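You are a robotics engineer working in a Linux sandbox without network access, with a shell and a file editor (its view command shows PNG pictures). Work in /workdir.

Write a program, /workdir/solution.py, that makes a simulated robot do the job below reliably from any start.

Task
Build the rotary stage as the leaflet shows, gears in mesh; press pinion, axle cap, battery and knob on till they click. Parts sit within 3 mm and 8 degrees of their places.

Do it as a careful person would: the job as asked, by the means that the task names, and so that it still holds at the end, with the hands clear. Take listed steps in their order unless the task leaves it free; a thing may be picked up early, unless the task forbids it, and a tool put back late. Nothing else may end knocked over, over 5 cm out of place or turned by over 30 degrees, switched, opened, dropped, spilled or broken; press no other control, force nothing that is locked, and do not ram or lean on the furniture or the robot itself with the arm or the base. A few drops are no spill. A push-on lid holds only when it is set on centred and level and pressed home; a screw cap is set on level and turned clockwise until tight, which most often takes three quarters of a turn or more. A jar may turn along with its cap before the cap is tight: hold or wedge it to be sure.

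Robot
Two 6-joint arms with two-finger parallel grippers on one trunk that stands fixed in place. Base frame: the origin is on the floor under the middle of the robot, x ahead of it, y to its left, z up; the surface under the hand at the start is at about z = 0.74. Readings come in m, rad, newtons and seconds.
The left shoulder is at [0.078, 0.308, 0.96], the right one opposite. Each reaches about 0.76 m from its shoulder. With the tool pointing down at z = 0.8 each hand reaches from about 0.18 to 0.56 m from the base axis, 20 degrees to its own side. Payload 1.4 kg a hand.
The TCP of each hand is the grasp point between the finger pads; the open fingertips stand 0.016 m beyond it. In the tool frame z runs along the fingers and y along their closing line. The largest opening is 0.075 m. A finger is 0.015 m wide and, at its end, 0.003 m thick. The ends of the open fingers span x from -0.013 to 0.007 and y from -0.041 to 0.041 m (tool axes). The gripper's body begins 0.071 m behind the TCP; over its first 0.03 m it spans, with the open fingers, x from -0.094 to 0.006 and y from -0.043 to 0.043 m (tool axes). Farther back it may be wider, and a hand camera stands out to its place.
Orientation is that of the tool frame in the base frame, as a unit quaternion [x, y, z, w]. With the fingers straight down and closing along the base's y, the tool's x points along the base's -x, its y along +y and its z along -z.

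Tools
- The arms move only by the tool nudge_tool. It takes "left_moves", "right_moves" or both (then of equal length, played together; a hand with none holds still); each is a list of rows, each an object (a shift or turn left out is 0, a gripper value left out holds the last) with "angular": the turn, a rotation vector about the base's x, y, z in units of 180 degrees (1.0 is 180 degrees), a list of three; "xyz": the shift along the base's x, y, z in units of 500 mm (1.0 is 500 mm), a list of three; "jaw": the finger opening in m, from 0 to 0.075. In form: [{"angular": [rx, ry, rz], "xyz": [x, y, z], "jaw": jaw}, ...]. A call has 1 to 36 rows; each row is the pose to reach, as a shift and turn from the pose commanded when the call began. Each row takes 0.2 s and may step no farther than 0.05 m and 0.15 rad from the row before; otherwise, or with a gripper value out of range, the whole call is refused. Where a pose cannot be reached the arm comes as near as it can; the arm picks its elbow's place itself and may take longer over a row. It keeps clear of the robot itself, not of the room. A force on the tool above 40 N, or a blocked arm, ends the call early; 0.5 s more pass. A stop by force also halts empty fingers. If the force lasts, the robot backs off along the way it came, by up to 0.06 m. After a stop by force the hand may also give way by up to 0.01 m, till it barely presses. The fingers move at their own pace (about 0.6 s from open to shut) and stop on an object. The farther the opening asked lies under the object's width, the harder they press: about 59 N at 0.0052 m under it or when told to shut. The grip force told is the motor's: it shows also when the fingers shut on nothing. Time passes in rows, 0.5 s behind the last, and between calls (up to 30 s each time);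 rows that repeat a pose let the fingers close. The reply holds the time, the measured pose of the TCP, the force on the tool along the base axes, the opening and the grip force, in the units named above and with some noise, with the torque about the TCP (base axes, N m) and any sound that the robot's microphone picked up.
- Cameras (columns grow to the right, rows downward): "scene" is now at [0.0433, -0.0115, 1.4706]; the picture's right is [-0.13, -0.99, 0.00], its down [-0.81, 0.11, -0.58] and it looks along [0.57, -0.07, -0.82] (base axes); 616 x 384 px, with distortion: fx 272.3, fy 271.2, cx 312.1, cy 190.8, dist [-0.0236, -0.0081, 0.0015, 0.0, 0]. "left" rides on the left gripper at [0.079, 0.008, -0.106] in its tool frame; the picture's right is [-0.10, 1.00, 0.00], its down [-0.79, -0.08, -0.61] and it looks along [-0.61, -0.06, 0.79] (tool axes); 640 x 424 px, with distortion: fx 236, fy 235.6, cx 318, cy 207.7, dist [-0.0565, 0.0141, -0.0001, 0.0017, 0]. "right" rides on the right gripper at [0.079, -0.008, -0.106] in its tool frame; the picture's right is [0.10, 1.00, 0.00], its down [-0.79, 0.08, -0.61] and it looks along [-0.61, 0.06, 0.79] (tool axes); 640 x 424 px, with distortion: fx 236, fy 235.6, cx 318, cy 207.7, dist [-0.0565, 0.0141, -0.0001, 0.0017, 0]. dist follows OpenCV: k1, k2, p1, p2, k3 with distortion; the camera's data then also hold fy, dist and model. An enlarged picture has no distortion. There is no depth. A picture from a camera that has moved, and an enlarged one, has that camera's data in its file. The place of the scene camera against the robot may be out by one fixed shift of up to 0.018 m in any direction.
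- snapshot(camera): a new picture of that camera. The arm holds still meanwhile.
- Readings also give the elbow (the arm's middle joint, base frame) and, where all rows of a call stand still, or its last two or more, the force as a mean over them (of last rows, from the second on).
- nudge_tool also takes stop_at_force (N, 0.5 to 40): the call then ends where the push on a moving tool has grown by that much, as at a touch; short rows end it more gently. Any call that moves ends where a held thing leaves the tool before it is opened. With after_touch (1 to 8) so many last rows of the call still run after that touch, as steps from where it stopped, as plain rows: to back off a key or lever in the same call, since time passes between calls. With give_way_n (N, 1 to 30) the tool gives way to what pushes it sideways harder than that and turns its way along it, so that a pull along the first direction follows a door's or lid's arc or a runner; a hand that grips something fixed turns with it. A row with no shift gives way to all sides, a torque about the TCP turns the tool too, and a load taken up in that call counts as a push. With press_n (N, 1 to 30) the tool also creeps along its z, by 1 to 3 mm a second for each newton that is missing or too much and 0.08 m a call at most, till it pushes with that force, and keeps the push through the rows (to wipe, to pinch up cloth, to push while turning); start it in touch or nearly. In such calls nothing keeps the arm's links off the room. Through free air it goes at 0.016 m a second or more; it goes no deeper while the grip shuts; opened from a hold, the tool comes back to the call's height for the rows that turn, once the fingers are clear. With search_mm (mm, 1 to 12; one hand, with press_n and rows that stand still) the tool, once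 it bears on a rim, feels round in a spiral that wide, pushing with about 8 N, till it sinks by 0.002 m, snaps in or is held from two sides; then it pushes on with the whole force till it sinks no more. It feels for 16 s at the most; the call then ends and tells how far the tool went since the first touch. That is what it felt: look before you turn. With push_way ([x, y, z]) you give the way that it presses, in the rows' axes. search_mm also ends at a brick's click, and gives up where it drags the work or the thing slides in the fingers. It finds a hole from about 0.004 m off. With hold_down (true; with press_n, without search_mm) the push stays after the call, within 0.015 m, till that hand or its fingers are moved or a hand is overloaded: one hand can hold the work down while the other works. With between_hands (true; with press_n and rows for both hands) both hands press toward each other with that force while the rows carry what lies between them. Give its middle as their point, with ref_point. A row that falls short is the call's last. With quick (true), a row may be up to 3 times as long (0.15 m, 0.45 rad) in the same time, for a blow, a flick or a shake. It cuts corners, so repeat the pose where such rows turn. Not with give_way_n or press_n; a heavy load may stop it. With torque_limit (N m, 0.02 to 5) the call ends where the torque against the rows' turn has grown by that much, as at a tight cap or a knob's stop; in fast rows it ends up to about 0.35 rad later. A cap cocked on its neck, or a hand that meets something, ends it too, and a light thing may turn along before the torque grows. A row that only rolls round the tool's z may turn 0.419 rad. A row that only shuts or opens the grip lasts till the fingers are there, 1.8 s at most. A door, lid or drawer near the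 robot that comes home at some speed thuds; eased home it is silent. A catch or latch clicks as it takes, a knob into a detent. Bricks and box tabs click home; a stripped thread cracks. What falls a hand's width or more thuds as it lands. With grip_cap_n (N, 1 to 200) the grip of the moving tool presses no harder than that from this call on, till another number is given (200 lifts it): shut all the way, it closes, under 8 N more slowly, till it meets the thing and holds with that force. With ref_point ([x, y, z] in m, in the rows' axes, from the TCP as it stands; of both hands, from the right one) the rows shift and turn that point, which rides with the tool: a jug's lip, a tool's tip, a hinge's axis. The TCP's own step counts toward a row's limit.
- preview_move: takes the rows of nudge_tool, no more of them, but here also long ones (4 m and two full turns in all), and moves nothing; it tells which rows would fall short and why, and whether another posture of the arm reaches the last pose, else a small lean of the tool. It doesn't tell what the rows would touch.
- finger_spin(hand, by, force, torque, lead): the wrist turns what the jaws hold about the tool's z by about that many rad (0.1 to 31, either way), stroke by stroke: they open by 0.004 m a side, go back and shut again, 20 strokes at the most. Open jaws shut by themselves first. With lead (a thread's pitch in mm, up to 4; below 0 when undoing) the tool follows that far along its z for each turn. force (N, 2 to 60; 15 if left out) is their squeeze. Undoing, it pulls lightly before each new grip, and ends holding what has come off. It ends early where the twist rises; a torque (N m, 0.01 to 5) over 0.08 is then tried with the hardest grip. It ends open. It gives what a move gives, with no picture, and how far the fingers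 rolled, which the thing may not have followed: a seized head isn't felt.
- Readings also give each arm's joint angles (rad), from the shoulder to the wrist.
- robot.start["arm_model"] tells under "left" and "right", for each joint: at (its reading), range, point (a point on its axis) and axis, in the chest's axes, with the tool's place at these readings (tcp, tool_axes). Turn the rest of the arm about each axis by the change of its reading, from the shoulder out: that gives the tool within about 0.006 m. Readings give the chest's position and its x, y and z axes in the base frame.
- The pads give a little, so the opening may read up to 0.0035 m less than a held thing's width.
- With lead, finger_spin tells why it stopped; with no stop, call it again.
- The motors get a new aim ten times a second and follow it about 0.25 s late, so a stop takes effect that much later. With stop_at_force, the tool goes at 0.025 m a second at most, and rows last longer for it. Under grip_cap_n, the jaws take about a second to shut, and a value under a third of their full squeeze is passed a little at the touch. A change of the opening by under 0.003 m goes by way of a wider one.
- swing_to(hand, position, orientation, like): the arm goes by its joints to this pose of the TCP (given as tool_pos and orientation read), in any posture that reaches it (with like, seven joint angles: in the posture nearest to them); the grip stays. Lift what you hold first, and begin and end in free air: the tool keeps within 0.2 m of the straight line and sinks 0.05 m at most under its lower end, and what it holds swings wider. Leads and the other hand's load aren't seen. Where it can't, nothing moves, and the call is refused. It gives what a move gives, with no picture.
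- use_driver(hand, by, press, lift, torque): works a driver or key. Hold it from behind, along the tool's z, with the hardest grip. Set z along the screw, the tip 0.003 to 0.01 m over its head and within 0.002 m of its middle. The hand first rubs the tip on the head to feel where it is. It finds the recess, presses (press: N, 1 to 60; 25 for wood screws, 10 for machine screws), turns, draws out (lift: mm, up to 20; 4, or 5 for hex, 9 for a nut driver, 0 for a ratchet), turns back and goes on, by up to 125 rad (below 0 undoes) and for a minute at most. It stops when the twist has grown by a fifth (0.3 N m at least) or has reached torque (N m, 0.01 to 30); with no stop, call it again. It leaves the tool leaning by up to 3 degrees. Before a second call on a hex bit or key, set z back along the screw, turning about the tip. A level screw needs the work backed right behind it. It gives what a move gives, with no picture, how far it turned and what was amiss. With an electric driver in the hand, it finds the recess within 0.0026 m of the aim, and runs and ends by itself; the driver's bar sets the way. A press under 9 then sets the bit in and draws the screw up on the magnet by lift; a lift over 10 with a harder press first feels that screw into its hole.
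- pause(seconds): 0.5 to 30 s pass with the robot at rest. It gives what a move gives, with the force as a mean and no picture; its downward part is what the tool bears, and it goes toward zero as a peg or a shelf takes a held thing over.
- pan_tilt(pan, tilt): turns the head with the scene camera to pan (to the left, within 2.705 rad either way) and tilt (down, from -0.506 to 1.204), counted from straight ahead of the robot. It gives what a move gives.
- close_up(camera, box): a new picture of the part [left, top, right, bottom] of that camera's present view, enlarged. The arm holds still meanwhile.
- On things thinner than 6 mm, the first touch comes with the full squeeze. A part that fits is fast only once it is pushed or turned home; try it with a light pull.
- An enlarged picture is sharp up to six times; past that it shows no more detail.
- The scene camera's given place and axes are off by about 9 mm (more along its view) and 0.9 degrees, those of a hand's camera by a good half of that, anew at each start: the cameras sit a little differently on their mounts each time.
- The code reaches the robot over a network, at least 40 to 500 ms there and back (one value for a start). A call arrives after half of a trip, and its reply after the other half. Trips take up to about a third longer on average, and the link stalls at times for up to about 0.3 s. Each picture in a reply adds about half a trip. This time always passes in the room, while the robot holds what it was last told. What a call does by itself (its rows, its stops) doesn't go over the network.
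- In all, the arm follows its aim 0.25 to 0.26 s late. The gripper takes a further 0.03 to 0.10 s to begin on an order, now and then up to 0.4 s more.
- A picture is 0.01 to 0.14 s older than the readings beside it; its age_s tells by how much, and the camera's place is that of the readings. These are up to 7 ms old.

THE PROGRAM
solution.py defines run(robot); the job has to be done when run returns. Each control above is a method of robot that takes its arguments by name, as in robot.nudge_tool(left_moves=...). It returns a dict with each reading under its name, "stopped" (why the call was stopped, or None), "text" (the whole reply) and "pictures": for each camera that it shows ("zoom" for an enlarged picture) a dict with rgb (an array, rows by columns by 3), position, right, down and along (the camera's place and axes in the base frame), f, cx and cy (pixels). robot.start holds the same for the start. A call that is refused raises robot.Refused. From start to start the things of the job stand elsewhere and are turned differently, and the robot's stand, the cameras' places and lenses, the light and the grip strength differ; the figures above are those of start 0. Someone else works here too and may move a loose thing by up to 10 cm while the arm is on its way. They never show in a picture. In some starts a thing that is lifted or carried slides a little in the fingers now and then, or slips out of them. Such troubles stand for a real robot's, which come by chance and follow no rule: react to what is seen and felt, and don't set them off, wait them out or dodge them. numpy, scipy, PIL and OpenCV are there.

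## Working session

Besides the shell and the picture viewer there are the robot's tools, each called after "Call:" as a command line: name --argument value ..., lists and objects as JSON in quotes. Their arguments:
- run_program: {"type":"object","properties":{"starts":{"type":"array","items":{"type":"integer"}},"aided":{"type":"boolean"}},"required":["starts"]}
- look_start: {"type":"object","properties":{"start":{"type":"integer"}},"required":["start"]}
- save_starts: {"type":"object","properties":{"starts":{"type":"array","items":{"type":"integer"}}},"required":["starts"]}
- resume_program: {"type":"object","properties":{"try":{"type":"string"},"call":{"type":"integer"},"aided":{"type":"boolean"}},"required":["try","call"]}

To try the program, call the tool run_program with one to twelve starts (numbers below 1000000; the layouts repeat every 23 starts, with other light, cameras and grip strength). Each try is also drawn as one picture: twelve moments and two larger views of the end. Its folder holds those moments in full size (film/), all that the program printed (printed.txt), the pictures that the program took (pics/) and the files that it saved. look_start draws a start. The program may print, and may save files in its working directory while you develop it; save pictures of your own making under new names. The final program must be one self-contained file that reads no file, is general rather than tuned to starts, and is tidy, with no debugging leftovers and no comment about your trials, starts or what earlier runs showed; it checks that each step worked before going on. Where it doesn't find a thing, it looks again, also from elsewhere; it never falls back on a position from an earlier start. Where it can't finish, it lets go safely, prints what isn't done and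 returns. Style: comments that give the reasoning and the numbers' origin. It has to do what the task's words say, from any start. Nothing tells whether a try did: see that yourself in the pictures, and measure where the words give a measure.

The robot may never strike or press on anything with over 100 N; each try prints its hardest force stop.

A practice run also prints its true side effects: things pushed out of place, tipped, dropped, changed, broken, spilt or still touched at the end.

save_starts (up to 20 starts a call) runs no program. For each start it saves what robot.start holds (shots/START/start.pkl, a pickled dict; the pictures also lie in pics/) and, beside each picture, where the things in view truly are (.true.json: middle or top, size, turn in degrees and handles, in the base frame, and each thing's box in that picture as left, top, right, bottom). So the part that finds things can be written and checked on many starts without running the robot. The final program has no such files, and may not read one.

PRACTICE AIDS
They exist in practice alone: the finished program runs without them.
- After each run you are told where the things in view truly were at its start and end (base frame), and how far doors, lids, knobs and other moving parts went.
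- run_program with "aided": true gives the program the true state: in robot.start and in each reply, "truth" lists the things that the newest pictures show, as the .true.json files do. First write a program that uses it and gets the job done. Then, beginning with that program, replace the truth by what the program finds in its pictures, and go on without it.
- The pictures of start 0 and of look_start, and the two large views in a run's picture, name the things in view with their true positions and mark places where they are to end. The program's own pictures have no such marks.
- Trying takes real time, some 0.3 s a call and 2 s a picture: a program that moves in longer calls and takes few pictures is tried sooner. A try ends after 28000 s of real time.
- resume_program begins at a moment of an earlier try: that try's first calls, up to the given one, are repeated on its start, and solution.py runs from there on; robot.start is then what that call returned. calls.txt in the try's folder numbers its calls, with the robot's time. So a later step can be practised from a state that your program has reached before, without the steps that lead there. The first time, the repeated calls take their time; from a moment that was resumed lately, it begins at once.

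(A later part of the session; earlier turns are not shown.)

```bash
cd /workdir; cat src/a_geometry.py src/b_models.py
```

```text
import itertools
import math

import cv2
import numpy as np
from scipy.spatial import ConvexHull
from scipy.spatial.transform import Rotation

# Lengths are in mm and angles in degrees, except where they go to or come from the robot.
# A pose is a 4 x 4 matrix that takes a body's own coordinates to those of its parent frame.

UP = np.array([0.0, 0.0, 1.0])


def pose(shift=(0, 0, 0), turn=None):
    result = np.eye(4)
    result[:3, 3] = shift
    if turn is not None:
        result[:3, :3] = turn
    return result


def spin(vector):
    """The turn that a rotation vector (degrees) stands for."""
    return cv2.Rodrigues(np.radians(np.asarray(vector, float)))[0]


def spin_of(turn):
    return np.degrees(Rotation.from_matrix(turn[:3, :3]).as_rotvec())


def upright(x, y, z, yaw=0.0):
    return pose((x, y, z), spin((0, 0, yaw)))


def raised(frame, by):
    return pose(UP * by) @ frame


def inverse(frame):
    return pose(-frame[:3, :3].T @ frame[:3, 3], frame[:3, :3].T)


def carry(frame, points):
    return np.asarray(points, float) @ frame[:3, :3].T + frame[:3, 3]


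def turned(frame, vector, pivot):
    """The frame after a turn about a point of its parent frame."""
    turn = spin(vector)
    return pose(pivot - turn @ pivot, turn) @ frame


def unit(vectors):
    vectors = np.asarray(vectors, float)
    return vectors / np.maximum(np.linalg.norm(vectors, axis=-1, keepdims=True), 1e-9)


def heading(vector):
    return math.degrees(math.atan2(vector[1], vector[0]))


def toward(angle):
    return np.array([math.cos(math.radians(angle)), math.sin(math.radians(angle)), 0.0])


def wrap(angle, period=360.0):
    return (angle + period / 2) % period - period / 2


def lean(frame):
    """By how many degrees a body's z axis is off its parent's."""
    return math.degrees(math.acos(np.clip(frame[2, 2], -1, 1)))


def levelling(axis, goal=UP):
    """The shortest turn that lays axis on goal."""
    cross = np.cross(axis, goal)
    return unit(cross) * math.degrees(math.atan2(np.linalg.norm(cross), np.dot(axis, goal)))


def circle(radius, at=(0, 0), corners=48, phase=0.0):
    angles = math.radians(phase) + np.arange(corners) * 2 * np.pi / corners
    return np.asarray(at, float) + radius * np.c_[np.cos(angles), np.sin(angles)]


def oblong(length, width, at=(0, 0), rounding=0.0):
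    signs = ((1, 1), (-1, 1), (-1, -1), (1, -1))
    arcs = [circle(rounding, (sx * (length / 2 - rounding), sy * (width / 2 - rounding)), 16, 90 * k)
            [:5 if rounding else 1] for k, (sx, sy) in enumerate(signs)]
    return np.vstack(arcs) + at


def toothed(teeth, flank):
    """A gear's outline with a tooth on the x axis; flank lists (radius, half thickness), root to tip."""
    side = np.array([(math.sqrt(r * r - h * h), h) for r, h in flank])
    tooth = np.vstack([side * (1, -1), side[::-1]])
    return np.vstack([tooth @ spin((0, 0, 360 * k / teeth))[:2, :2].T for k in range(teeth)])


# An edge is sought as a fall in one mix of red, green and blue from inside a face to outside it.
BRIGHT, DARK, EITHER, UNSEEN = "bright", "dark", "either", None
MIXES = {BRIGHT: (.33, .34, .33), DARK: (-.33, -.34, -.33), EITHER: (.33, .34, .33),
         "red": (.8, -.4, -.4), "orange": (.7, -.1, -.6), "yellow": (.45, .35, -.8),
         "green": (-.6, .9, -.3), "blue": (-.65, -.1, .75)}
MIX_NAMES = list(MIXES)
MIX_WEIGHTS = np.array([MIXES[name] for name in MIX_NAMES], np.float32)


class Solid:
    """An outline with holes, drawn upward from z0 to z1.

    rim, foot, side and crease tell how the edges show: those of the top, the bottom and the wall against
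    what lies behind, and that of an end against its own wall. A hole shows only its nearer edge, as
    bore tells; without a bore it is a window, with edges like those outside.
    """

    def __init__(self, outline, z0, z1, holes=(), fillet=0.0, foot_fillet=0.0,
                 rim=BRIGHT, crease=BRIGHT, foot=UNSEEN, side=UNSEEN, bore=BRIGHT):
        self.z0, self.z1, self.fillet, self.foot_fillet = z0, z1, fillet, foot_fillet
        self.shows = dict(rim=rim, crease=crease, foot=foot, side=side, bore=bore)
        loops = [outline] + [hole[::-1] for hole in holes]
        self.count = len(outline)
        self.start = np.vstack(loops)
        self.run = np.vstack([np.roll(loop, -1, 0) - loop for loop in loops])
        self.normal = unit(np.c_[self.run[:, 1], -self.run[:, 0]])
        self.corners = np.array([(*xy, z) for z in (z0, z1) for xy in outline])
        self.middle = outline.mean(0)
        self.radius = np.linalg.norm(outline - self.middle, axis=1).max()

    def edges(self, eye, step):
        """Rows of (point, direction along the edge, direction out of the face, mix) as seen from eye."""
        lengths = np.linalg.norm(self.run, axis=1)
        ends = np.cumsum(lengths)
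        marks = np.arange(step / 2, ends[-1], step)
        k = np.searchsorted(ends, marks)
        flat = self.start[k] + self.run[k] * (1 - (ends[k] - marks) / lengths[k])[:, None]
        zeros = np.zeros(len(k))
        along, out = np.c_[unit(self.run[k]), zeros], np.c_[self.normal[k], zeros]
        faces = np.einsum("ij,ij->i", eye[:2] - self.start, self.normal) > 0
        outer, facing = (k < self.count) | (not self.shows["bore"]), faces[k]

        rows = []
        for contour, z, fillet, way in (("rim", self.z1, self.fillet, 1), ("foot", self.z0, self.foot_fillet, -1)):
            # A rounded edge shows where the line of sight grazes it.
            sharp = np.c_[flat, zeros + z]
            core = sharp - fillet * (out + way * UP)
            normal = unit(np.cross(along, core - eye))
            grazed = core + fillet * normal * np.sign(np.einsum("ij,ij->i", normal, out + way * UP))[:, None]
            if (eye[2] - z) * way > 0:
                kinds = [(contour, grazed, out, outer & ~facing), ("crease", sharp, out, outer & facing),
                         ("bore", sharp, out, ~outer)]
            else:
                kinds = [(contour, grazed, way * UP + 0 * out, outer & facing)]
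            rows += [np.c_[points, along, outward, zeros + MIX_NAMES.index(self.shows[kind])][chosen]
                     for kind, points, outward, chosen in kinds if self.shows[kind]]
        if self.shows["side"]:
            heights = np.arange(self.z0 + self.foot_fillet + step / 2, self.z1 - self.fillet, step)
            for i in np.flatnonzero(faces[:self.count] != np.roll(faces[:self.count], 1)):
                outward = unit(self.normal[i] + self.normal[(i - 1) % self.count])
                rows += [[[*self.start[i], z, *UP, *outward, 0, MIX_NAMES.index(self.shows["side"])]] for z in heights]
        return np.vstack(rows) if rows else np.zeros((0, 10))

    def covers(self, flat):
        """Which points of the plane lie within the outline and in no hole."""
        rise = flat[:, 1:] - self.start[:, 1]
        crossed = (rise >= 0) != (rise >= self.run[:, 1])
        where = self.start[:, 0] + rise * self.run[:, 0] / np.where(self.run[:, 1] == 0, 1, self.run[:, 1])
        return (crossed & (where > flat[:, :1])).sum(1) % 2 == 1

    def hides(self, points, eye):
        """Which points this solid hides from eye. The first 0.4 mm don't count: edges lie on solids."""
        rays = eye - points
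        rise = np.where(np.abs(rays[:, 2]) < 1e-6, 1e-6, rays[:, 2])
        low, high = (self.z0 - points[:, 2]) / rise, (self.z1 - 0.4 * self.fillet - points[:, 2]) / rise
        enter = np.maximum(np.minimum(low, high), (0.4 + self.fillet + self.foot_fillet) / np.linalg.norm(rays, axis=1))
        leave = np.minimum(np.maximum(low, high), 1)
        a, d = points[:, :2] + enter[:, None] * rays[:, :2], (leave - enter)[:, None] * rays[:, :2]
        nearest = np.clip(np.einsum("ij,ij->i", self.middle - a, d) / (np.einsum("ij,ij->i", d, d) + 1e-9), 0, 1)
        hidden = (enter < leave) & (np.linalg.norm(a + nearest[:, None] * d - self.middle, axis=1) < self.radius)
        if hidden.any():
            a, d = a[hidden], d[hidden]
            gx, gy = self.start[:, 0] - a[:, :1], self.start[:, 1] - a[:, 1:]
            skew = d[:, :1] * self.run[:, 1] - d[:, 1:] * self.run[:, 0] + 1e-12
            on_ray, on_edge = (gx * self.run[:, 1] - gy * self.run[:, 0]) / skew, (gx * d[:, 1:] - gy * d[:, :1]) / skew
            hidden[hidden] = ((on_ray > 0) & (on_ray < 1) & (on_edge >= 0) & (on_edge < 1)).any(1) | self.covers(a)
        return hidden

    def distance(self, points):
        """How far points are from this solid; 0 within it."""
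        gap = points[:, None, :2] - self.start
        share = np.clip(np.einsum("ijk,jk->ij", gap, self.run) / np.einsum("jk,jk->j", self.run, self.run), 0, 1)
        aside = np.linalg.norm(gap - share[..., None] * self.run, axis=2).min(1) * ~self.covers(points[:, :2])
        return np.hypot(aside, np.maximum(0, np.maximum(points[:, 2] - self.z1, self.z0 - points[:, 2])))


class Hull:
    """A convex piece of any shape. It hides what lies within margin of it; only its contour shows."""

    def __init__(self, corners, shows=UNSEEN, margin=0.0):
        self.hull, self.shows, self.margin = ConvexHull(corners), shows, margin

    def edges(self, eye, step):
        hull, rows = self.hull, [np.zeros((0, 10))]
        faces = hull.equations[:, :3] @ eye + hull.equations[:, 3] > 0
        for i, k in zip(*np.nonzero(faces[:, None] & ~faces[hull.neighbors] & bool(self.shows))):
            a, b = hull.points[np.delete(hull.simplices[i], k)]
            marks = np.arange(step / 2, np.linalg.norm(b - a), step)[:, None]
            rest = np.r_[unit(b - a), unit(a - hull.points.mean(0)), MIX_NAMES.index(self.shows)]
            rows.append(np.c_[a + marks * unit(b - a), rest + 0 * marks])
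        return np.vstack(rows)

    def hides(self, points, eye):
        normals, offsets = self.hull.equations[:, :3], self.hull.equations[:, 3] - self.margin
        height, slope = points @ normals.T + offsets, (eye - points) @ normals.T + 1e-9
        crossing = -height / slope
        enter = np.maximum(np.where(slope < 0, crossing, 0).max(1), 0)
        leave = np.minimum(np.where(slope > 0, crossing, 1).min(1), 1)
        return (leave - enter) * np.linalg.norm(eye - points, axis=1) > 0.5


# ---------------------------------------------------------------- the kit and the gripper

# All sizes were measured on the kit. The base's frame lies on the middle of the plate's top, with x to
# the right and y away as the leaflet draws it. A part's frame lies on the middle of its foot.

TABLE = -12.0  # the plate is 10 mm thick and stands on 2 mm feet
SPINDLE, AXLE, DIAL = (0.0, 0.0), (46.94, 27.1), (79.0, -79.0)
MOTOR, BATTERY = (62.53, -2.21), (-28.0, -74.0)
SOCKETS = [tuple(70 * toward(angle)[:2]) for angle in (85, 200, 312)]


def cradle(at, length, width, gap, height, wall=2.88):
    """Two brackets that leave a gap for the fingers in the middle of each long side."""
    x, y = length / 2, width / 2
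    bracket = np.array([(gap / 2, y), (gap / 2, y - wall), (x - wall, y - wall), (x - wall, wall - y),
                        (gap / 2, wall - y), (gap / 2, -y), (x, -y), (x, y)])
    return [Solid(bracket * sign + at, 0, height) for sign in (1, -1)]


def pin(radius, at, z0, z1):
    return Solid(circle(radius, at), z0, z1, fillet=0.5, rim=EITHER, crease=UNSEEN, side=DARK)


BASE = [Solid(oblong(200, 200, rounding=4), -10, 0, fillet=3.5, foot_fillet=3.5, crease=UNSEEN, foot=BRIGHT),
        *[Solid(circle(13.42, at), 0, 10, [circle(10.42, at)]) for at in SOCKETS],
        *cradle(MOTOR, 42.8, 32.8, 16.35, 11), *cradle(BATTERY, 81.9, 27.9, 32.3, 9),
        pin(5, SPINDLE, 0, 35.8), pin(3, AXLE, 23.8, 41.2), pin(3, DIAL, 6, 16.2),
        Solid(circle(6.87, AXLE), 0, 23.8, rim=EITHER, side=DARK),
        Solid(circle(8, DIAL, 6, 30), 0, 6, rim=DARK, crease=EITHER, side=DARK, foot=DARK),
        *[Solid(circle(3.3, at), 0, 1.5, rim=DARK, crease=UNSEEN, foot=DARK)
          for at in ((87, 87), (-87, 87), (-87, -87))]]


def dyed(colour, **others):
    return {"rim": colour, "foot": colour, "side": colour, **others}


def gear(teeth, root, tip, colour, holes=()):
    flank = [(root + share * (tip - root), half) for share, half in ((0, 2.05), (.5, 1.88), (.78, 1.3), (1, .53))]
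    return Solid(toothed(teeth, flank), 0, 9.5, holes, **dyed(colour))


SHAPES = {
    "bush": [Solid(circle(9), 0, 24, [circle(5.5)], 0.3, 0.3, **dyed("yellow", crease=EITHER, bore=EITHER))],
    "motor": [Solid(oblong(36, 26, rounding=0.5), 0, 22, (), 0.3, 1.8, **dyed(EITHER, crease=EITHER)),
              Solid(circle(5.8), 22, 24.1, **dyed("yellow", crease=UNSEEN)),
              Solid(circle(2.45), 24.1, 32.7, fillet=0.7, rim=EITHER, crease=UNSEEN, side=EITHER)],
    "pinion": [gear(10, 11.58, 17.4, "red"), Solid(circle(7.27), 9.5, 17.6, fillet=0.5, rim=EITHER)],
    "idler": [gear(12, 14.6, 20.4, "yellow", [circle(3.4)])],
    "cap": [Solid(circle(8), 0, 11.7, fillet=1.3, foot_fillet=0.5, **dyed("green", crease=UNSEEN))],
    "gear": [gear(24, 32.47, 38.4, "blue"), Solid(circle(15.93), 9.5, 23.4, [circle(8.5)], rim=EITHER)],
    "post": [Solid(circle(10), 0, 42.8, (), 1.7, 1.7, **dyed(DARK, crease=UNSEEN)),
             Solid(circle(5.5), 42.8, 47.5, rim=UNSEEN, crease=UNSEEN)],  # its ball mirrors the room
    "battery": [Solid(oblong(75, 20.8), 0, 23.6, **dyed(DARK, crease=EITHER))],
    "knob": [Solid(circle(10.25), 0, 11, **dyed("orange", rim=UNSEEN, crease=UNSEEN)),
             Solid(circle(9.8), 11, 17, fillet=1.5, **dyed("orange", crease=UNSEEN, foot=UNSEEN))],
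    "platter": [Solid(circle(85, corners=96), 0, 7.9, [oblong(27.9, 34.2, (x, 0), 4) for x in (31, -31)],
                      rim=DARK, foot=DARK, bore=UNSEEN),
                *[Solid(oblong(9.4, 1.8, (77.9, 0)) @ spin(UP * angle)[:2, :2], 7.9, 8) for angle in range(0, 360, 30)]],
}


UPRIGHT, ACROSS, ON_SIDE, ON_END, INVERTED = (0, 0, 0), (0, 0, 90), (90, 0, 0), (0, 90, 0), (180, 0, 0)


def patch(length, width, z):
    """Points all over an oblong about the z axis."""
    return np.array(list(itertools.product(np.linspace(-length, length, 25) / 2, np.linspace(-width, width, 11) / 2, [z])))


class Kind:
    """What there is to know about one kind of part.

    paint: the colour by which it is sought; the grey motor is sought by its brass collar.
    period: the turn after which it looks the same (0 if it is round).
    grips: (the turn that takes the y axis to the pads' closing line, the width between the pads).
    holds: (the fingertips' height over its foot, how far they reach past its axis when leaning most).
    entry: how far above its seat it first meets its counterpart.
    topples: the turns to the other postures in which it can rest, but for those as good as upright.
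    mark: where a label or a bore tells one face from the opposite one.
    catches: where a fingertip can drag it without tipping it: in a hole, behind it or, if it is light, on it.
    """

    def __init__(self, name, paint, period, grips, holds, entry, topples=(), mark=None, catches=(), clicks=False):
        self.name, self.paint, self.period, self.grips, self.holds = name, paint, period, grips, holds
        self.entry, self.mark, self.catches, self.clicks, self.solids = entry, mark, catches, clicks, SHAPES[name]
        self.painted = {"motor": self.solids[1:2], "platter": self.solids[:1]}.get(name, self.solids)
        self.corners = np.vstack([solid.corners for solid in self.solids])
        self.height = max(solid.z1 for solid in self.solids)
        self.middle = UP * self.solids[0].z1 / 2
        self.size = max(self.solids[0].radius, self.height / 2)
        self.rests = [pose(turn=spin(turn)) @ pose(-self.middle) for turn in [UPRIGHT, *topples]]
        self.rests = [pose(-UP * carry(rest, self.corners)[:, 2].min()) @ rest for rest in self.rests]

    def yaws(self, rest, step):
        """The turns, some step apart, in which a posture looks different."""
        period = self.period if abs(rest[2, 2]) > 0.9 else 360
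        return np.arange(0, period, min(step, period / 6)) if period else [0]


KINDS = {kind.name: kind for kind in (
    Kind("bush", "yellow", 0, [(UPRIGHT, 18)], [(9, 0), (13, 0)], 35.8, [ON_END]),
    Kind("motor", "yellow", 180, [(UPRIGHT, 26), (ACROSS, 36)], [(14, 7)], 11, [ON_SIDE, ON_END],
         catches=[(10, 0, 22), (-10, 0, 22)]),
    Kind("pinion", "red", 36, [(ACROSS, 34.8)], [(2, 2), (4, 2)], 9, [ON_END, INVERTED], catches=[(0, 0, 17.6)], clicks=True),
    Kind("idler", "yellow", 30, [(UPRIGHT, 40.8)], [(2, 2), (4, 2)], 17.4, [ON_END], catches=[(0, 0, 9.5)]),
    Kind("cap", "green", 0, [(UPRIGHT, 16)], [(3, 0)], 7.2, [ON_END, INVERTED], patch(9, 9, 0), [(0, 0, 11.7)], clicks=True),
    Kind("gear", "blue", 15, [(UPRIGHT, 32)], [(13, 0)], 11.8, catches=[(0, 0, 19)]),
    Kind("post", DARK, 0, [(UPRIGHT, 20)], [(18, 0), (24, 0), (29, 0)], 10, [ON_END]),
    Kind("battery", DARK, 180, [(UPRIGHT, 21), (ON_SIDE, 23.6)], [(13, 7)], 9, [ON_SIDE, ON_END, INVERTED],
         patch(40, 13, 23.6), [(0, 19, 19), (0, -19, 19), (46, 0, 19), (-46, 0, 19)], clicks=True),
    Kind("knob", "orange", 0, [(UPRIGHT, 21)], [(4, 0)], 10.2, [ON_END, INVERTED], patch(9, 9, 0), [(0, 0, 17)], clicks=True),
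    Kind("platter", DARK, 180, [(ACROSS, 34.2)], [(0.5, 7), (2.5, -1)], 8.4, catches=[(31, 0, 4), (-31, 0, 4)]))}

# The leaflet's steps in their order, each part with its seat. The gears' turns are the leaflet's, in
# which they mesh.
STEPS = [("bush", upright(*SPINDLE, 0)), ("motor", upright(*MOTOR, 0)), ("pinion", upright(*MOTOR, 24, 7.2)),
         ("idler", upright(*AXLE, 23.8, 15)), ("cap", upright(*AXLE, 34)), ("gear", upright(*SPINDLE, 24)),
         *[("post", upright(*at, 0)) for at in SOCKETS],
         ("battery", upright(*BATTERY, 0)), ("knob", upright(*DIAL, 6)), ("platter", upright(*SPINDLE, 48))]
BLOCK = 20.0  # the height of the wooden block on which the platter is laid out


class Part:
    def __init__(self, kind, frame):
        self.kind, self.frame, self.seated = kind, frame, False

    @property
    def middle(self):
        return carry(self.frame, self.kind.middle)

    @property
    def top(self):
        return carry(self.frame, self.kind.corners)[:, 2].max()


# A finger's cross-sections at its tip, knee and root; y counts from the face of the pad.
FINGER = np.array([[(3.4, 0, 15.8), (4, 2.6, 15.8), (-6.5, 1.9, 15.8), (-6.5, 0, 15.8)],
                   [(10.1, 0, -11.3), (4.6, 6.9, -11.3), (-28.8, 6, -11.9), (-28.8, 0, -11.9)],
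                   [(6, 0, -58), (5.3, 24.7, -58), (-60, 28, -50), (-60, 0, -46)]])


def fingers(opening, shows=UNSEEN, margin=0.0):
    """Both fingers in the tool's frame, each as two wedges."""
    return [Hull((np.vstack(FINGER[k:k + 2]) + (0, opening / 2, 0)) * (1, side, 1), shows, margin)
            for side in (1, -1) for k in (0, 1)]


# Fingers, gripper, camera and wrist, generously, as they hide things from the head.
ARM_END = [*fingers(34, margin=4), Hull(np.array(list(itertools.product((-105, 20), (-60, 60), (-230, -55))), float)),
           Hull(np.array(list(itertools.product((0, 105), (-30, 30), (-135, -80))), float))]
```

```bash
cd /workdir; cat src/c_vision.py src/d_arm.py | head -c 29000
```

```text
# ---------------------------------------------------------------- fitting shapes to pictures

class View:
    """An enlarged picture, which is a plain pinhole picture."""

    def __init__(self, picture):
        self.rgb = picture["rgb"].astype(np.float32)
        self.size = np.array(self.rgb.shape[1::-1])
        self.f, self.centre = picture["f"], np.array([picture["cx"], picture["cy"]])
        self.camera = camera_pose(picture)
        self.blind, self.height_doubt = [], 2.5  # what rides with the camera; how sure its height is (mm)

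    def pixels(self, points):
        return self.centre + self.f * points[..., :2] / np.maximum(points[..., 2:], 1.0)

    def rays(self, pixels):
        flat = (np.asarray(pixels, float) - self.centre) / self.f
        return np.concatenate([flat, np.ones(flat.shape[:-1] + (1,))], -1)

    def at_height(self, point, height):
        """The point at that height which is in line with the camera and the point given."""
        ray = unit(point - self.camera[:3, 3])
        return self.camera[:3, 3] + ray * (height - self.camera[2, 3]) / min(ray[2], -0.05)

    def holds(self, pixels, border):
        return np.all((pixels >= border) & (pixels <= self.size - 1 - border), -1)

    def colours(self, pixels, blur=0.0):
        image = cv2.GaussianBlur(self.rgb, (0, 0), blur) if blur > 0.4 else self.rgb
        pixels = pixels.astype(np.float32)
        return cv2.remap(image, pixels[..., 0], pixels[..., 1], cv2.INTER_LINEAR, borderMode=cv2.BORDER_REPLICATE)


def camera_pose(picture):
    left, _, right = np.linalg.svd(np.array([picture["right"], picture["down"], picture["along"]]).T)
    return pose(1000 * np.array(picture["position"]), left @ right)


def hidden(points, others):
    """Which points (camera frame) lie behind one of the others, given as (solids, pose) pairs."""
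    result = np.zeros(len(points), bool)
    for solids, frame in others:
        back = inverse(frame)
        local = carry(back, points)
        for solid in solids:
            result |= solid.hides(local, back[:3, 3])
    return result


class Edges:
    """The points of a body's edges that a view should show, with their normals in the picture."""

    def __init__(self, view, solids, frame, others=(), step=2.0, border=4):
        rows = np.vstack([solid.edges(inverse(frame)[:3, 3], step) for solid in solids])
        points = carry(frame, rows[:, :3])
        pixels = view.pixels(points)
        along = view.pixels(points + 0.1 * rows[:, 3:6] @ frame[:3, :3].T) - pixels
        out = view.pixels(points + 0.1 * rows[:, 6:9] @ frame[:3, :3].T) - pixels
        normals = unit(along[:, ::-1] * (1, -1))
        normals *= np.where(np.einsum("ij,ij->i", normals, out) < 0, -1, 1)[:, None]
        # An edge seen nearly end on has no clear direction in the picture.
        keep = (points[:, 2] > 20) & view.holds(pixels, border)
        keep &= np.linalg.norm(along, axis=1) * points[:, 2] / view.f > 0.025
        keep[keep] = ~hidden(points[keep], [(solids, frame), *others])
        self.view, self.keep, self.points, self.depths = view, keep, rows[keep, :3], points[keep, 2]
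        self.pixels, self.normals, self.mix = pixels[keep], normals[keep], rows[keep, 9].astype(int)

    def falls(self, pixels, blur):
        """How much each edge's mix falls across it at these pixels (edges x places x 2)."""
        across = self.normals[:, None] * max(1.0, blur)
        change = self.view.colours(pixels - across, blur) - self.view.colours(pixels + across, blur)
        fall = np.einsum("ijk,ik->ij", change, MIX_WEIGHTS[self.mix])
        return np.where((self.mix == MIX_NAMES.index(EITHER))[:, None], np.abs(fall), fall)

    def seek(self, reach):
        """Finds the best edge within reach (pixels) of each point: its offset, and its worth from 0 to 1."""
        stride = max(0.5, reach / 10)
        offsets = np.arange(-math.ceil(reach / stride) - 1, math.ceil(reach / stride) + 2) * stride
        fall = self.falls(self.pixels[:, None] + offsets[:, None] * self.normals[:, None], max(0.8, stride))
        mid = fall[:, 1:-1]
        peaks = (mid >= fall[:, :-2]) & (mid > fall[:, 2:]) & (mid > FAINTEST)
        merit = peaks * np.sqrt(np.clip(mid, 0, 60)) * np.exp(-0.5 * (offsets[1:-1] / (0.6 * reach)) ** 2)
        row, best = np.arange(len(fall)), merit.argmax(1) + 1
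        before, top, after = fall[row, best - 1], fall[row, best], fall[row, best + 1]
        offset = offsets[best] + stride * np.clip(0.5 * (after - before) / np.maximum(2 * top - before - after, 1e-3), -1, 1)
        return offset, (merit.max(1) > 0) * np.clip(top / CLEAR, 0, 1)


FAINTEST, CLEAR = 2.5, 14.0  # grey levels across an edge: just above the grain, and beyond doubt


def doubt(shift, turn, axes=np.eye(3)):
    """The weights of a prior pose from its spreads (mm, degrees), each one number or three along axes."""
    weights = np.zeros((6, 6))
    weights[:3, :3] = axes @ np.diag(np.ones(3) / np.square(turn)) @ axes.T
    weights[3:, 3:] = axes @ np.diag(np.ones(3) / np.square(shift)) @ axes.T
    return weights


class Fit:
    """The pose in the camera's frame at which a body's edges lie on those of one or more views.

    The prior pose counts with the weights given, for turns about pivot. Each round seeks edges within
    a smaller reach (mm across the line of sight). Afterward, share tells how much of the outline
    was found where it should be, found how many mm of edge that is, and spread how sure the pose is.
    """

    def __init__(self, views, solids, prior, weights, pivot, reaches, others=(), begin=None, step=1.5):
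        self.frame = prior if begin is None else begin
        self.share, self.found, self.spread = 0.0, 0.0, np.linalg.inv(weights)
        for reach in reaches:
            marks = [self.gather(view, solids, others, step * max(1.0, reach / 2), reach) for view in views]
            marks = np.vstack(marks)
            if len(marks) < 6:
                self.share = self.found = 0.0
                return
            for narrow in (1.0, 0.7, 0.5, 0.35, 0.35):
                miss = self.improve(marks, prior, weights, pivot, narrow)
            good = (marks[:, 6] > 0.25) & (np.abs(miss) < np.maximum(0.3 * marks[:, 8], 2 * marks[:, 7]))
            self.share, self.found = good.mean(), good.sum() * step * max(1.0, reach / 2)
            self.marks, self.good = marks, good

    def gather(self, view, solids, others, step, reach):
        """Rows of (point, normal, place of the edge found, worth, noise, reach), as tangents of angles."""
        edges = Edges(view, solids, self.frame, others, step)
        if not len(edges.points):
            return np.zeros((0, 9))
        pixels = max(2.0, reach * view.f / np.median(edges.depths))
        offset, worth = edges.seek(pixels)
        place = np.einsum("ij,ij->i", edges.normals, edges.pixels - view.centre) + offset
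        # Neighbouring points share their errors, so noise is per 4 mm of edge: 0.3 pixels and 0.06 mm.
        noise = np.hypot(np.hypot(0.3, 0.04 * pixels) / view.f, 0.06 / edges.depths)
        return np.c_[edges.points, edges.normals, place / view.f, worth, noise * max(1.0, 4 / step) ** 0.5,
                     np.full(len(place), pixels / view.f)]

    def improve(self, marks, prior, weights, pivot, narrow):
        """One Gauss-Newton step, with Tukey's weights against edges of other things."""
        points, normals = carry(self.frame, marks[:, :3]), marks[:, 3:5]
        centre = carry(self.frame @ inverse(prior), pivot)
        place = np.einsum("ij,ij->i", normals, points[:, :2] / points[:, 2:])
        miss = marks[:, 5] - place
        slope = np.c_[normals, -place] / points[:, 2:]
        jacobian = np.c_[np.radians(np.cross(points - centre, slope)), slope]
        limit = np.maximum(1.5 * narrow * marks[:, 8], 2 * marks[:, 7])
        weight = marks[:, 6] * np.clip(1 - (miss / limit) ** 2, 0, 1) ** 2 / marks[:, 7] ** 2
        off = np.r_[spin_of(self.frame[:3, :3] @ prior[:3, :3].T), centre - pivot]
        self.spread = np.linalg.inv(jacobian.T @ (weight[:, None] * jacobian) + weights)
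        change = self.spread @ (jacobian.T @ (weight * miss) - weights @ off)
        self.frame = pose(change[3:]) @ turned(self.frame, change[:3], centre)
        return miss


def sweep(view, solids, frames, reach, others=(), step=3.0, keep=1):
    """Slides trial poses over the picture by up to reach (mm). Gives the best as (pose slid, trial pose)."""
    results = []
    for frame in frames:
        edges = Edges(view, solids, frame, others, step)
        if len(edges.points) < 6:
            continue
        depth = np.median(edges.depths)
        stride = max(1.0, reach * view.f / depth / 12)
        grid = np.arange(-12, 13) * stride
        shifts = np.stack(np.meshgrid(grid, grid), -1).reshape(-1, 2)
        score = np.tanh(edges.falls(edges.pixels[:, None] + shifts, 0.7 * stride) / (1.5 * CLEAR)).mean(0)
        best = score.argmax()
        middle = edges.pixels.mean(0)
        ray, moved = view.rays(middle), view.rays(middle + shifts[best])
        results.append((score[best], pose(depth * (moved - ray)) @ frame, frame))
    return [result[1:] for result in sorted(results, key=lambda result: -result[0])[:keep]]


# ---------------------------------------------------------------- the arms

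# From the robot's arm model: each joint's offset from the one before with the arm straight up, its
# axis and its range. Angles count from that upright posture.
UPPER_ARM, FOREARM, WRIST, WRIST_TO_TCP = 264.0, 252.24, 74.0, np.array([44, 0, 166.3])
OFFSETS = [(0, 0, 0), (20, 0, 0), (0, 0, UPPER_ARM), (0, 0, FOREARM), (0, 0, WRIST), (0, 0, 0)]
AXES = np.array([(0, 0, 1), (0, 1, 0), (0, 1, 0), (0, 1, 0), (-1, 0, 0), (0, 0, -1)], float)
LOWEST, HIGHEST = np.array([-120, -88, 0, -74, -88, -118]), np.array([120, 118, 161, 101.8, 88, 118])
LEAST_BEND = 16  # of the elbow; that is 5 mm short of full stretch, near which the arm swings about
SHOULDERS = {"left": (60, 300, 960), "right": (60, -300, 960)}
BENCH = 740.0  # the table's height in the robot's frame, as the robot is told it
DECK = [Solid(oblong(346, 1000), 800, 858)]  # what the arms stand on, and the gap that they keep to it
DOWN = np.diag([-1.0, 1.0, -1.0])
TIP = np.array([0, 0, 15.8])


def tool_turn(yaw, tilt, roll=0.0):
    """Fingers down and facing yaw, then swung forward by tilt, then rolled about their own line."""
    return spin((0, 0, yaw)) @ spin((0, -tilt, 0)) @ DOWN @ spin((0, 0, roll))


def joint_frames(angles):
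    """The frames of the six joints and of the tool, from the shoulder."""
    frames = [np.eye(4)]
    for offset, axis, angle in zip(OFFSETS, AXES, angles):
        frames.append(frames[-1] @ pose(offset, spin(axis * angle)))
    return frames[1:] + [frames[-1] @ pose(WRIST_TO_TCP)]


def joint_angles(tools):
    """The inverse of joint_frames for any number of tool poses. Out of reach, the elbow comes out as 0."""
    turn = tools[..., :3, :3] @ DOWN
    wrist = tools[..., :3, 3] - tools[..., :3, :3] @ WRIST_TO_TCP
    swing = np.arctan2(wrist[..., 1], wrist[..., 0])
    cos, sin = np.cos(swing)[..., None], np.sin(swing)[..., None]
    ahead, aside = cos * turn[..., 0, :] + sin * turn[..., 1, :], cos * turn[..., 1, :] - sin * turn[..., 0, :]
    pitch = np.arctan2(ahead[..., 2], turn[..., 2, 2])
    out = np.hypot(wrist[..., 0], wrist[..., 1]) - OFFSETS[1][0] + WRIST * np.sin(pitch)
    up = wrist[..., 2] + WRIST * np.cos(pitch)
    elbow = np.arccos(np.clip((out ** 2 + up ** 2 - UPPER_ARM ** 2 - FOREARM ** 2) / (2 * UPPER_ARM * FOREARM), -1, 1))
    lift = np.arctan2(out, up) - np.arctan2(FOREARM * np.sin(elbow), UPPER_ARM + FOREARM * np.cos(elbow))
    return np.degrees(np.stack([swing, lift, elbow, pitch + np.pi - lift - elbow,
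                                -np.arcsin(np.clip(aside[..., 2], -1, 1)), np.arctan2(aside[..., 0], aside[..., 1])], -1))


def gravity_levers(angles):
    """How far out the hand hangs from the shoulder, elbow and wrist, in units of 100 mm."""
    frames = joint_frames(angles)
    weight = carry(frames[-1], (-40, 0, -120))
    return np.array([0, *[(weight - frame[:3, 3]) @ toward(angles[0]) for frame in frames[1:4]], 0, 0]) / 100


class Trouble(Exception):
    """A step did not go as it should; the caller decides how to go on."""


class Link:
    """The robot, with its newest readings and what its microphone has picked up."""

    def __init__(self, robot):
        self.robot, self.reply, self.clicked = robot, robot.start, False

    def call(self, name, **arguments):
        try:
            reply = getattr(self.robot, name)(**arguments)
        except self.robot.Refused as refusal:
            raise Trouble(f"the robot refused {name}: {refusal}") from None
        self.clicked |= any(sound in str(reply.get("heard")) for sound in ("snap", "click"))
        return reply

    def act(self, name, **arguments):
        """A call that gives new readings. Tells why it was stopped, if it was."""
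        self.reply = self.call(name, **arguments)
        return self.reply["stopped"]

    def enlarge(self, camera, centre, half_width):
        """A picture of the camera's view around a pixel; the box is kept within the view."""
        size = np.array(self.robot.start["pictures"][camera]["rgb"].shape[1::-1])
        half = np.clip(half_width, size[0] / 12, size[0] / 2) * size / size[0]
        centre = np.clip(centre, half, size - half)
        box = [int(value) for value in (*(centre - half), *(centre + half))]
        return View(self.call("close_up", camera=camera, box=box)["pictures"]["zoom"])

    def picture(self, camera, frame, points, margin):
        """A picture that holds the points and margin (mm) around them, from a camera at frame."""
        lens, local = self.robot.start["pictures"][camera], carry(inverse(frame), points)
        depths = np.maximum(local[:, 2:], 30)
        pixels, border = lens["f"] * local[:, :2] / depths + (lens["cx"], lens["cy"]), lens["f"] * margin / depths
        low, high = (pixels - border).min(0), (pixels + border).max(0)
        return self.enlarge(camera, (low + high) / 2, np.max((high - low) * (0.5, 0.78)))


class Hand:
    """One arm, steered by where its tool truly is in the base's frame rather than by its readings.

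    The difference is learnt from pictures of the base with a Kalman filter. Its state holds where the
    shoulder stands, each joint's offset and sag, the turn of the camera on its mount, and a local rest
    (backlash and all else) that fades as the hand moves on.
    """

    STAND, OFFSET, SAG, MOUNT, LOCAL = slice(0, 3), slice(3, 9), slice(9, 15), slice(15, 18), slice(18, 24)
    SPREADS = np.array([12, 12, 8] + [2, 3, 3, 3, 3, 3.5] + [0.4] * 6 + [0.5] * 3 + [0.2] * 3 + [1.3] * 3)

    def __init__(self, link, side):
        self.link, self.side, self.shoulder = link, side, pose(UP * (TABLE - BENCH)) @ pose(SHOULDERS[side])
        self.given_mount = inverse(self.reading) @ camera_pose(link.robot.start["pictures"][side])
        self.mount, self.state, self.spread = self.given_mount, np.zeros(24), np.diag(self.SPREADS ** 2)
        self.part, self.held, self.width = None, None, 0  # what the fingers hold, its pose in them, its width
        self.placed = False  # till the base is found, the robot's own axes stand in for its frame

    def stand(self, robot_frame):
        """Takes the robot's pose in the base's frame, which is only roughly known, and learns anew."""
        self.shoulder, self.placed = robot_frame @ pose(SHOULDERS[self.side]), True
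        self.state, self.spread = np.zeros(24), np.diag(self.SPREADS ** 2)

    def told(self, name):
        return np.array(self.link.reply[f"{self.side}_{name}"])

    @property
    def reading(self):
        return pose(1000 * self.told("tool_pos"), Rotation.from_quat(self.told("orientation")).as_matrix())

    @property
    def opening(self):
        return 1000 * float(self.told("grip_width"))

    @property
    def push(self):
        """How hard the tool presses down (N). Upright forces show little of the joints' friction."""
        return float(self.told("ft_force")[2])

    @property
    def tool(self):
        return self.true_pose(self.reading, self.state)

    def true_pose(self, reading, state):
        angles = joint_angles(pose(np.negative(SHOULDERS[self.side])) @ reading)
        angles = angles + state[self.OFFSET] + state[self.SAG] * gravity_levers(angles)
        tool = pose(state[self.STAND]) @ self.shoulder @ joint_frames(angles)[-1]
        local = state[self.LOCAL]
        return pose(local[3:]) @ turned(tool, local[:3], tool[:3, 3])

    def eye(self, state=None):
        """The camera's pose in the tool's frame."""
        return turned(self.mount, (self.state if state is None else state)[self.MOUNT], TIP)

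    def angles_for(self, tools):
        """Near enough the joint readings at which the tool takes these poses."""
        angles = joint_angles(inverse(pose(self.state[self.STAND]) @ self.shoulder) @ tools)
        usual_levers = np.array([0, 4.8, 2.6, 0.3, 0, 0])
        return angles - (self.state[self.OFFSET] + self.state[self.SAG] * usual_levers) * (angles[..., 2:3] > 0)

    def reading_for(self, tool):
        reading = pose(SHOULDERS[self.side]) @ joint_frames(self.angles_for(tool))[-1]
        for _ in range(3):
            reading = reading @ inverse(self.true_pose(reading, self.state)) @ tool
        return reading

    # Moves. They count from the pose that is read rather than from the one last commanded: the
    # friction offset between the two then cancels as long as the joints keep their direction.

    def send(self, readings, jaw=None, **options):
        """Plays one row for each pose, in calls of 20 rows so that no turn nears half a circle."""
        start = before = self.reading
        for first in range(0, len(readings), 20):
            batch = readings[first:first + 20]
            rows = [{"xyz": ((row[:3, 3] - start[:3, 3]) / 500).tolist(),
                     "angular": (spin_of(row[:3, :3] @ start[:3, :3].T) / 180).tolist(),
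                     **({} if jaw is None else {"jaw": float(np.clip(jaw, 0, 75)) / 1000})} for row in batch]
            stopped, start = self.link.act("nudge_tool", **{f"{self.side}_moves": rows}, **options), batch[-1]
            if stopped:
                break
        # The local error keeps for about 100 mm; any move may cross the backlash.
        gone = np.linalg.norm(self.reading[:3, 3] - before[:3, 3]) + 3 * np.linalg.norm(spin_of(inverse(before) @ self.reading))
        kept = np.r_[np.ones(18), np.full(6, math.exp(-gone / 100))]
        self.state, self.spread = kept * self.state, np.outer(kept, kept) * self.spread
        self.spread += np.diag(self.SPREADS ** 2 * np.r_[np.zeros(18), np.maximum(1 - kept[18:] ** 2, 0.3)])
        return stopped

    def rows_through(self, readings, stride):
        """Cuts straight lines through the poses into rows of stride (mm) and 8 degrees at the most."""
        rows, last = [], self.reading
        for goal in readings:
            shift, turn = goal[:3, 3] - last[:3, 3], spin_of(goal[:3, :3] @ last[:3, :3].T)
            count = math.ceil(max(np.linalg.norm(shift) / stride, np.linalg.norm(turn) / 8, 1e-6))
            rows += [pose(last[:3, 3] + shift * k / count, spin(turn * k / count) @ last[:3, :3])
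                     for k in range(1, count + 1)]
            last = goal
        return rows

    def move(self, *tools, stride=20, jaw=None, **options):
        """Goes straight through the poses; the last row is held once so that the arm catches up."""
        if self.angles_for(tools[-1])[2] < LEAST_BEND - 4:
            raise Trouble(f"the {self.side} arm doesn't reach that far")
        rows = self.rows_through([self.reading_for(tool) for tool in tools], stride)
        return self.send(rows + rows[-1:], jaw, **options)

    def shift(self, by, **options):
        return self.move(self.within_reach(pose(by) @ self.tool), **options)

    def set_jaw(self, opening):
        self.send([self.reading] * 2, opening)

    def touch_down(self):
        """Sinks in short steps, by 35 mm at the most, till the tool bears on something."""
        for _ in range(14):
            if self.push > 4 or self.shift(-2.5 * UP):
                break

    def ease(self):
        """Takes the push off, so that the arm doesn't spring when it lets go."""
        for _ in range(5):
            if self.push < 4:
                break
            self.shift(UP * self.push * 0.6)

    def travel(self, goal, height, jaw=None):
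        """Rises to height (of the TCP), swings over the goal and comes down on it.

        The swing blends joint angles and corrects the place to an arc about the shoulder, so it
        neither leaves the arm's reach nor takes the wrist round through its stop. It comes no
        nearer to the leaflet than its ends do.
        """
        start = self.tool
        ends = [self.within_reach(pose(UP * max(0, height - end[2, 3])) @ end) for end in (start, goal)]
        angles = [self.angles_for(end) for end in ends]
        heights = [self.reading_for(end)[2, 3] for end in ends]
        over = []
        for share in np.linspace(0, 1, 2 + int(np.abs(angles[1] - angles[0]).max() / 7))[1:-1]:
            reading = pose(SHOULDERS[self.side]) @ joint_frames(angles[0] + share * (angles[1] - angles[0]))[-1]
            reading[2, 3] = max(reading[2, 3], min(heights))
            beyond = self.true_pose(reading, self.state)[1, 3] - max(start[1, 3], goal[1, 3], 140)
            over.append(pose(-self.shoulder[1, :3] * max(0, beyond) * self.placed) @ reading)
        path = [self.reading_for(ends[0]), *over, self.reading_for(ends[1]), self.reading_for(goal)]
        rows = self.rows_through(path, 30 if self.part else 45)
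        if self.send(rows + rows[-1:], jaw):
            raise Trouble(f"the {self.side} arm was stopped on its way: {self.link.reply['stopped']}")

    def within_reach(self, tool, bend=LEAST_BEND):
        """The pose, drawn in toward the shoulder as far as it takes to keep the elbow bent."""
        inward = unit((self.shoulder[:3, 3] - tool[:3, 3]) * (1, 1, 0))
        for _ in range(150):
            if self.angles_for(tool)[2] > bend:
                break
            tool = pose(2 * inward) @ tool
        return tool

    # Pictures

    def look(self, points, margin):
        """A picture of the points. Its camera pose is the true one, and it notes the reading."""
        view = self.link.picture(self.side, self.tool @ self.eye(), np.atleast_2d(points), margin)
        view.reading = view.camera @ inverse(self.given_mount)
        view.camera, view.blind = self.true_pose(view.reading, self.state) @ self.eye(), self.in_the_way()
        return view

    def in_the_way(self, margin=1.5, load=True):
        """The fingers and their load, as things that hide others from the hand's camera."""
        frame = inverse(self.eye())
        things = [(fingers(self.opening, margin=margin), frame)]
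        return things + ([(self.part.kind.solids, frame @ self.held)] if self.part and load else [])

    def find_fingers(self):
        """Finds where the camera truly sits. The gap between the open fingers gives its distance."""
        view, prior, solids = self.look(carry(self.tool, TIP), 62), inverse(self.given_mount), fingers(self.opening, DARK)
        trials = [pose(prior[:3, 3] * more) @ prior for more in np.arange(-0.1, 0.11, 0.025)]
        fit = max((Fit([view], solids, prior, doubt(6, 0.1), carry(prior, TIP), (3, 2, 1, 0.7, 0.5), begin=begin, step=0.5)
                   for begin, _ in sweep(view, solids, trials, 12, step=1.0, keep=2)), key=lambda fit: fit.share)
        if fit.share < 0.45:
            raise Trouble(f"the {self.side} camera doesn't show its fingers clearly")
        self.mount = inverse(fit.frame)

    def check_grip(self):
        """The opening reads up to 3.5 mm under a held part's width; empty fingers shut further."""
        if not self.width - 5 < self.opening < self.width + 3:
            raise Trouble(f"the {self.part.kind.name} is not in the fingers as it should be")

    def see_load(self):
        """Measures how the part sits in the fingers. If it isn't as gripped, it may have slid down or swung."""
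        self.check_grip()
        kind, tool, others = self.part.kind, inverse(self.eye()), self.in_the_way(1.0, load=False)
        middle, pads = carry(self.tool @ self.held, kind.middle), 8 * UP

        def fit_from(held, shift, turn):
            return Fit([view], kind.solids, tool @ held, doubt(shift, turn, tool[:3, :3]), carry(tool, pads),
                       (3, 2, 1.2, 0.8), others, step=0.7)

        view = self.look(middle, kind.size + 9)
        fit = fit_from(self.held, (2, 1, 2), (1, 2, 2) if kind.period else (0.7, 1.2, 0.7))
        if fit.share < 0.68:
            view = self.look(middle - 8 * UP, kind.size + 18)
            down, fit = -self.tool[2, :3], fit_from(self.held, (2, 1, 2), (1, 2, 2))
            trials = [tool @ turned(pose(down * drop) @ self.held, (0, angle, 0), pads)
                      for drop in range(0, 25, 4) for angle in range(-24, 25, 8)]
            slid = [fit_from(self.eye() @ begin, (4, 1, 4), (1, 5, 2))
                    for begin, _ in sweep(view, kind.solids, trials, 5, others, 1.0, keep=5)]
            fit = max([fit, *(other for other in slid if other.share > fit.share + 0.15)], key=lambda fit: fit.share)
        held = self.eye() @ fit.frame
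        note("  load", f"{fit.share:.2f}", "slid", held[:3, 3] - self.held[:3, 3], "turn", spin_of(held[:3, :3] @ self.held[:3, :3].T))  #DBG
        if fit.share < 0.5:
            raise Trouble(f"the {self.side} camera doesn't show the {kind.name} in the fingers")
        self.held = held

    def find_base(self, view, things, pivot, learn=True):
        """Sets a view's camera right by what the things leave in sight of the base. Tells whether it could.

        An arm that presses on something bends by 0.25 mm a newton, and nothing is learnt from that.
        """
        def seen(state):
            return inverse(self.true_pose(view.reading, state) @ self.eye(state))

        def apart(frame, other):
            return np.r_[spin_of(frame[:3, :3] @ other[:3, :3].T), carry(frame, pivot) - carry(other, pivot)]

        def slopes(state):
            return np.array([apart(seen(state + 0.01 * step), seen(state)) for step in np.eye(24)]).T / 0.01

        prior, slope = seen(self.state), slopes(self.state)
        expected = slope @ self.spread @ slope.T + (0 if learn else np.diag([0.5] * 3 + [3] * 3) ** 2)
        others = view.blind + [(solids, prior @ frame) for solids, frame in things]

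        def fit_from(begin, reaches):
            return Fit([view], BASE, prior, np.linalg.inv(expected), carry(prior, pivot), reaches, others, begin)

        fit = fit_from(prior, (5, 3, 1.5, 0.8))
        if fit.share < 0.75:
            # Most errors only shift the picture. For the rest, poses all over the range expected are tried.
            draws = np.random.default_rng(0).multivariate_normal(np.zeros(6), 1.5 * expected, 40)
            trials = [prior, *(pose(draw[3:]) @ turned(prior, draw[:3], carry(prior, pivot)) for draw in draws)]
            fits = [fit_from(begin, (10, 6, 4, 3, 1.5, 0.8)) for begin, _ in sweep(view, BASE, trials, 35, others, keep=5)]
            fit = max([fit, *fits], key=lambda fit: fit.share)
        note("  base", f"{fit.share:.2f}", fit.found, apart(fit.frame, prior)) if fit.share < 0.75 else 0  #DBG
        if fit.share < 0.6 or fit.found < 80:
            return False
        if learn:
            state = self.state
            for _ in range(3):
                slope = slopes(state)
                expected = slope @ self.spread @ slope.T
                gain = self.spread @ slope.T @ np.linalg.inv(expected)
                state = self.state + gain @ (apart(fit.frame, seen(state)) + slope @ (state - self.state))
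            self.state, self.spread = state, self.spread - gain @ (expected - fit.spread) @ gain.T
        view.camera = inverse(fit.frame)
        return True
```

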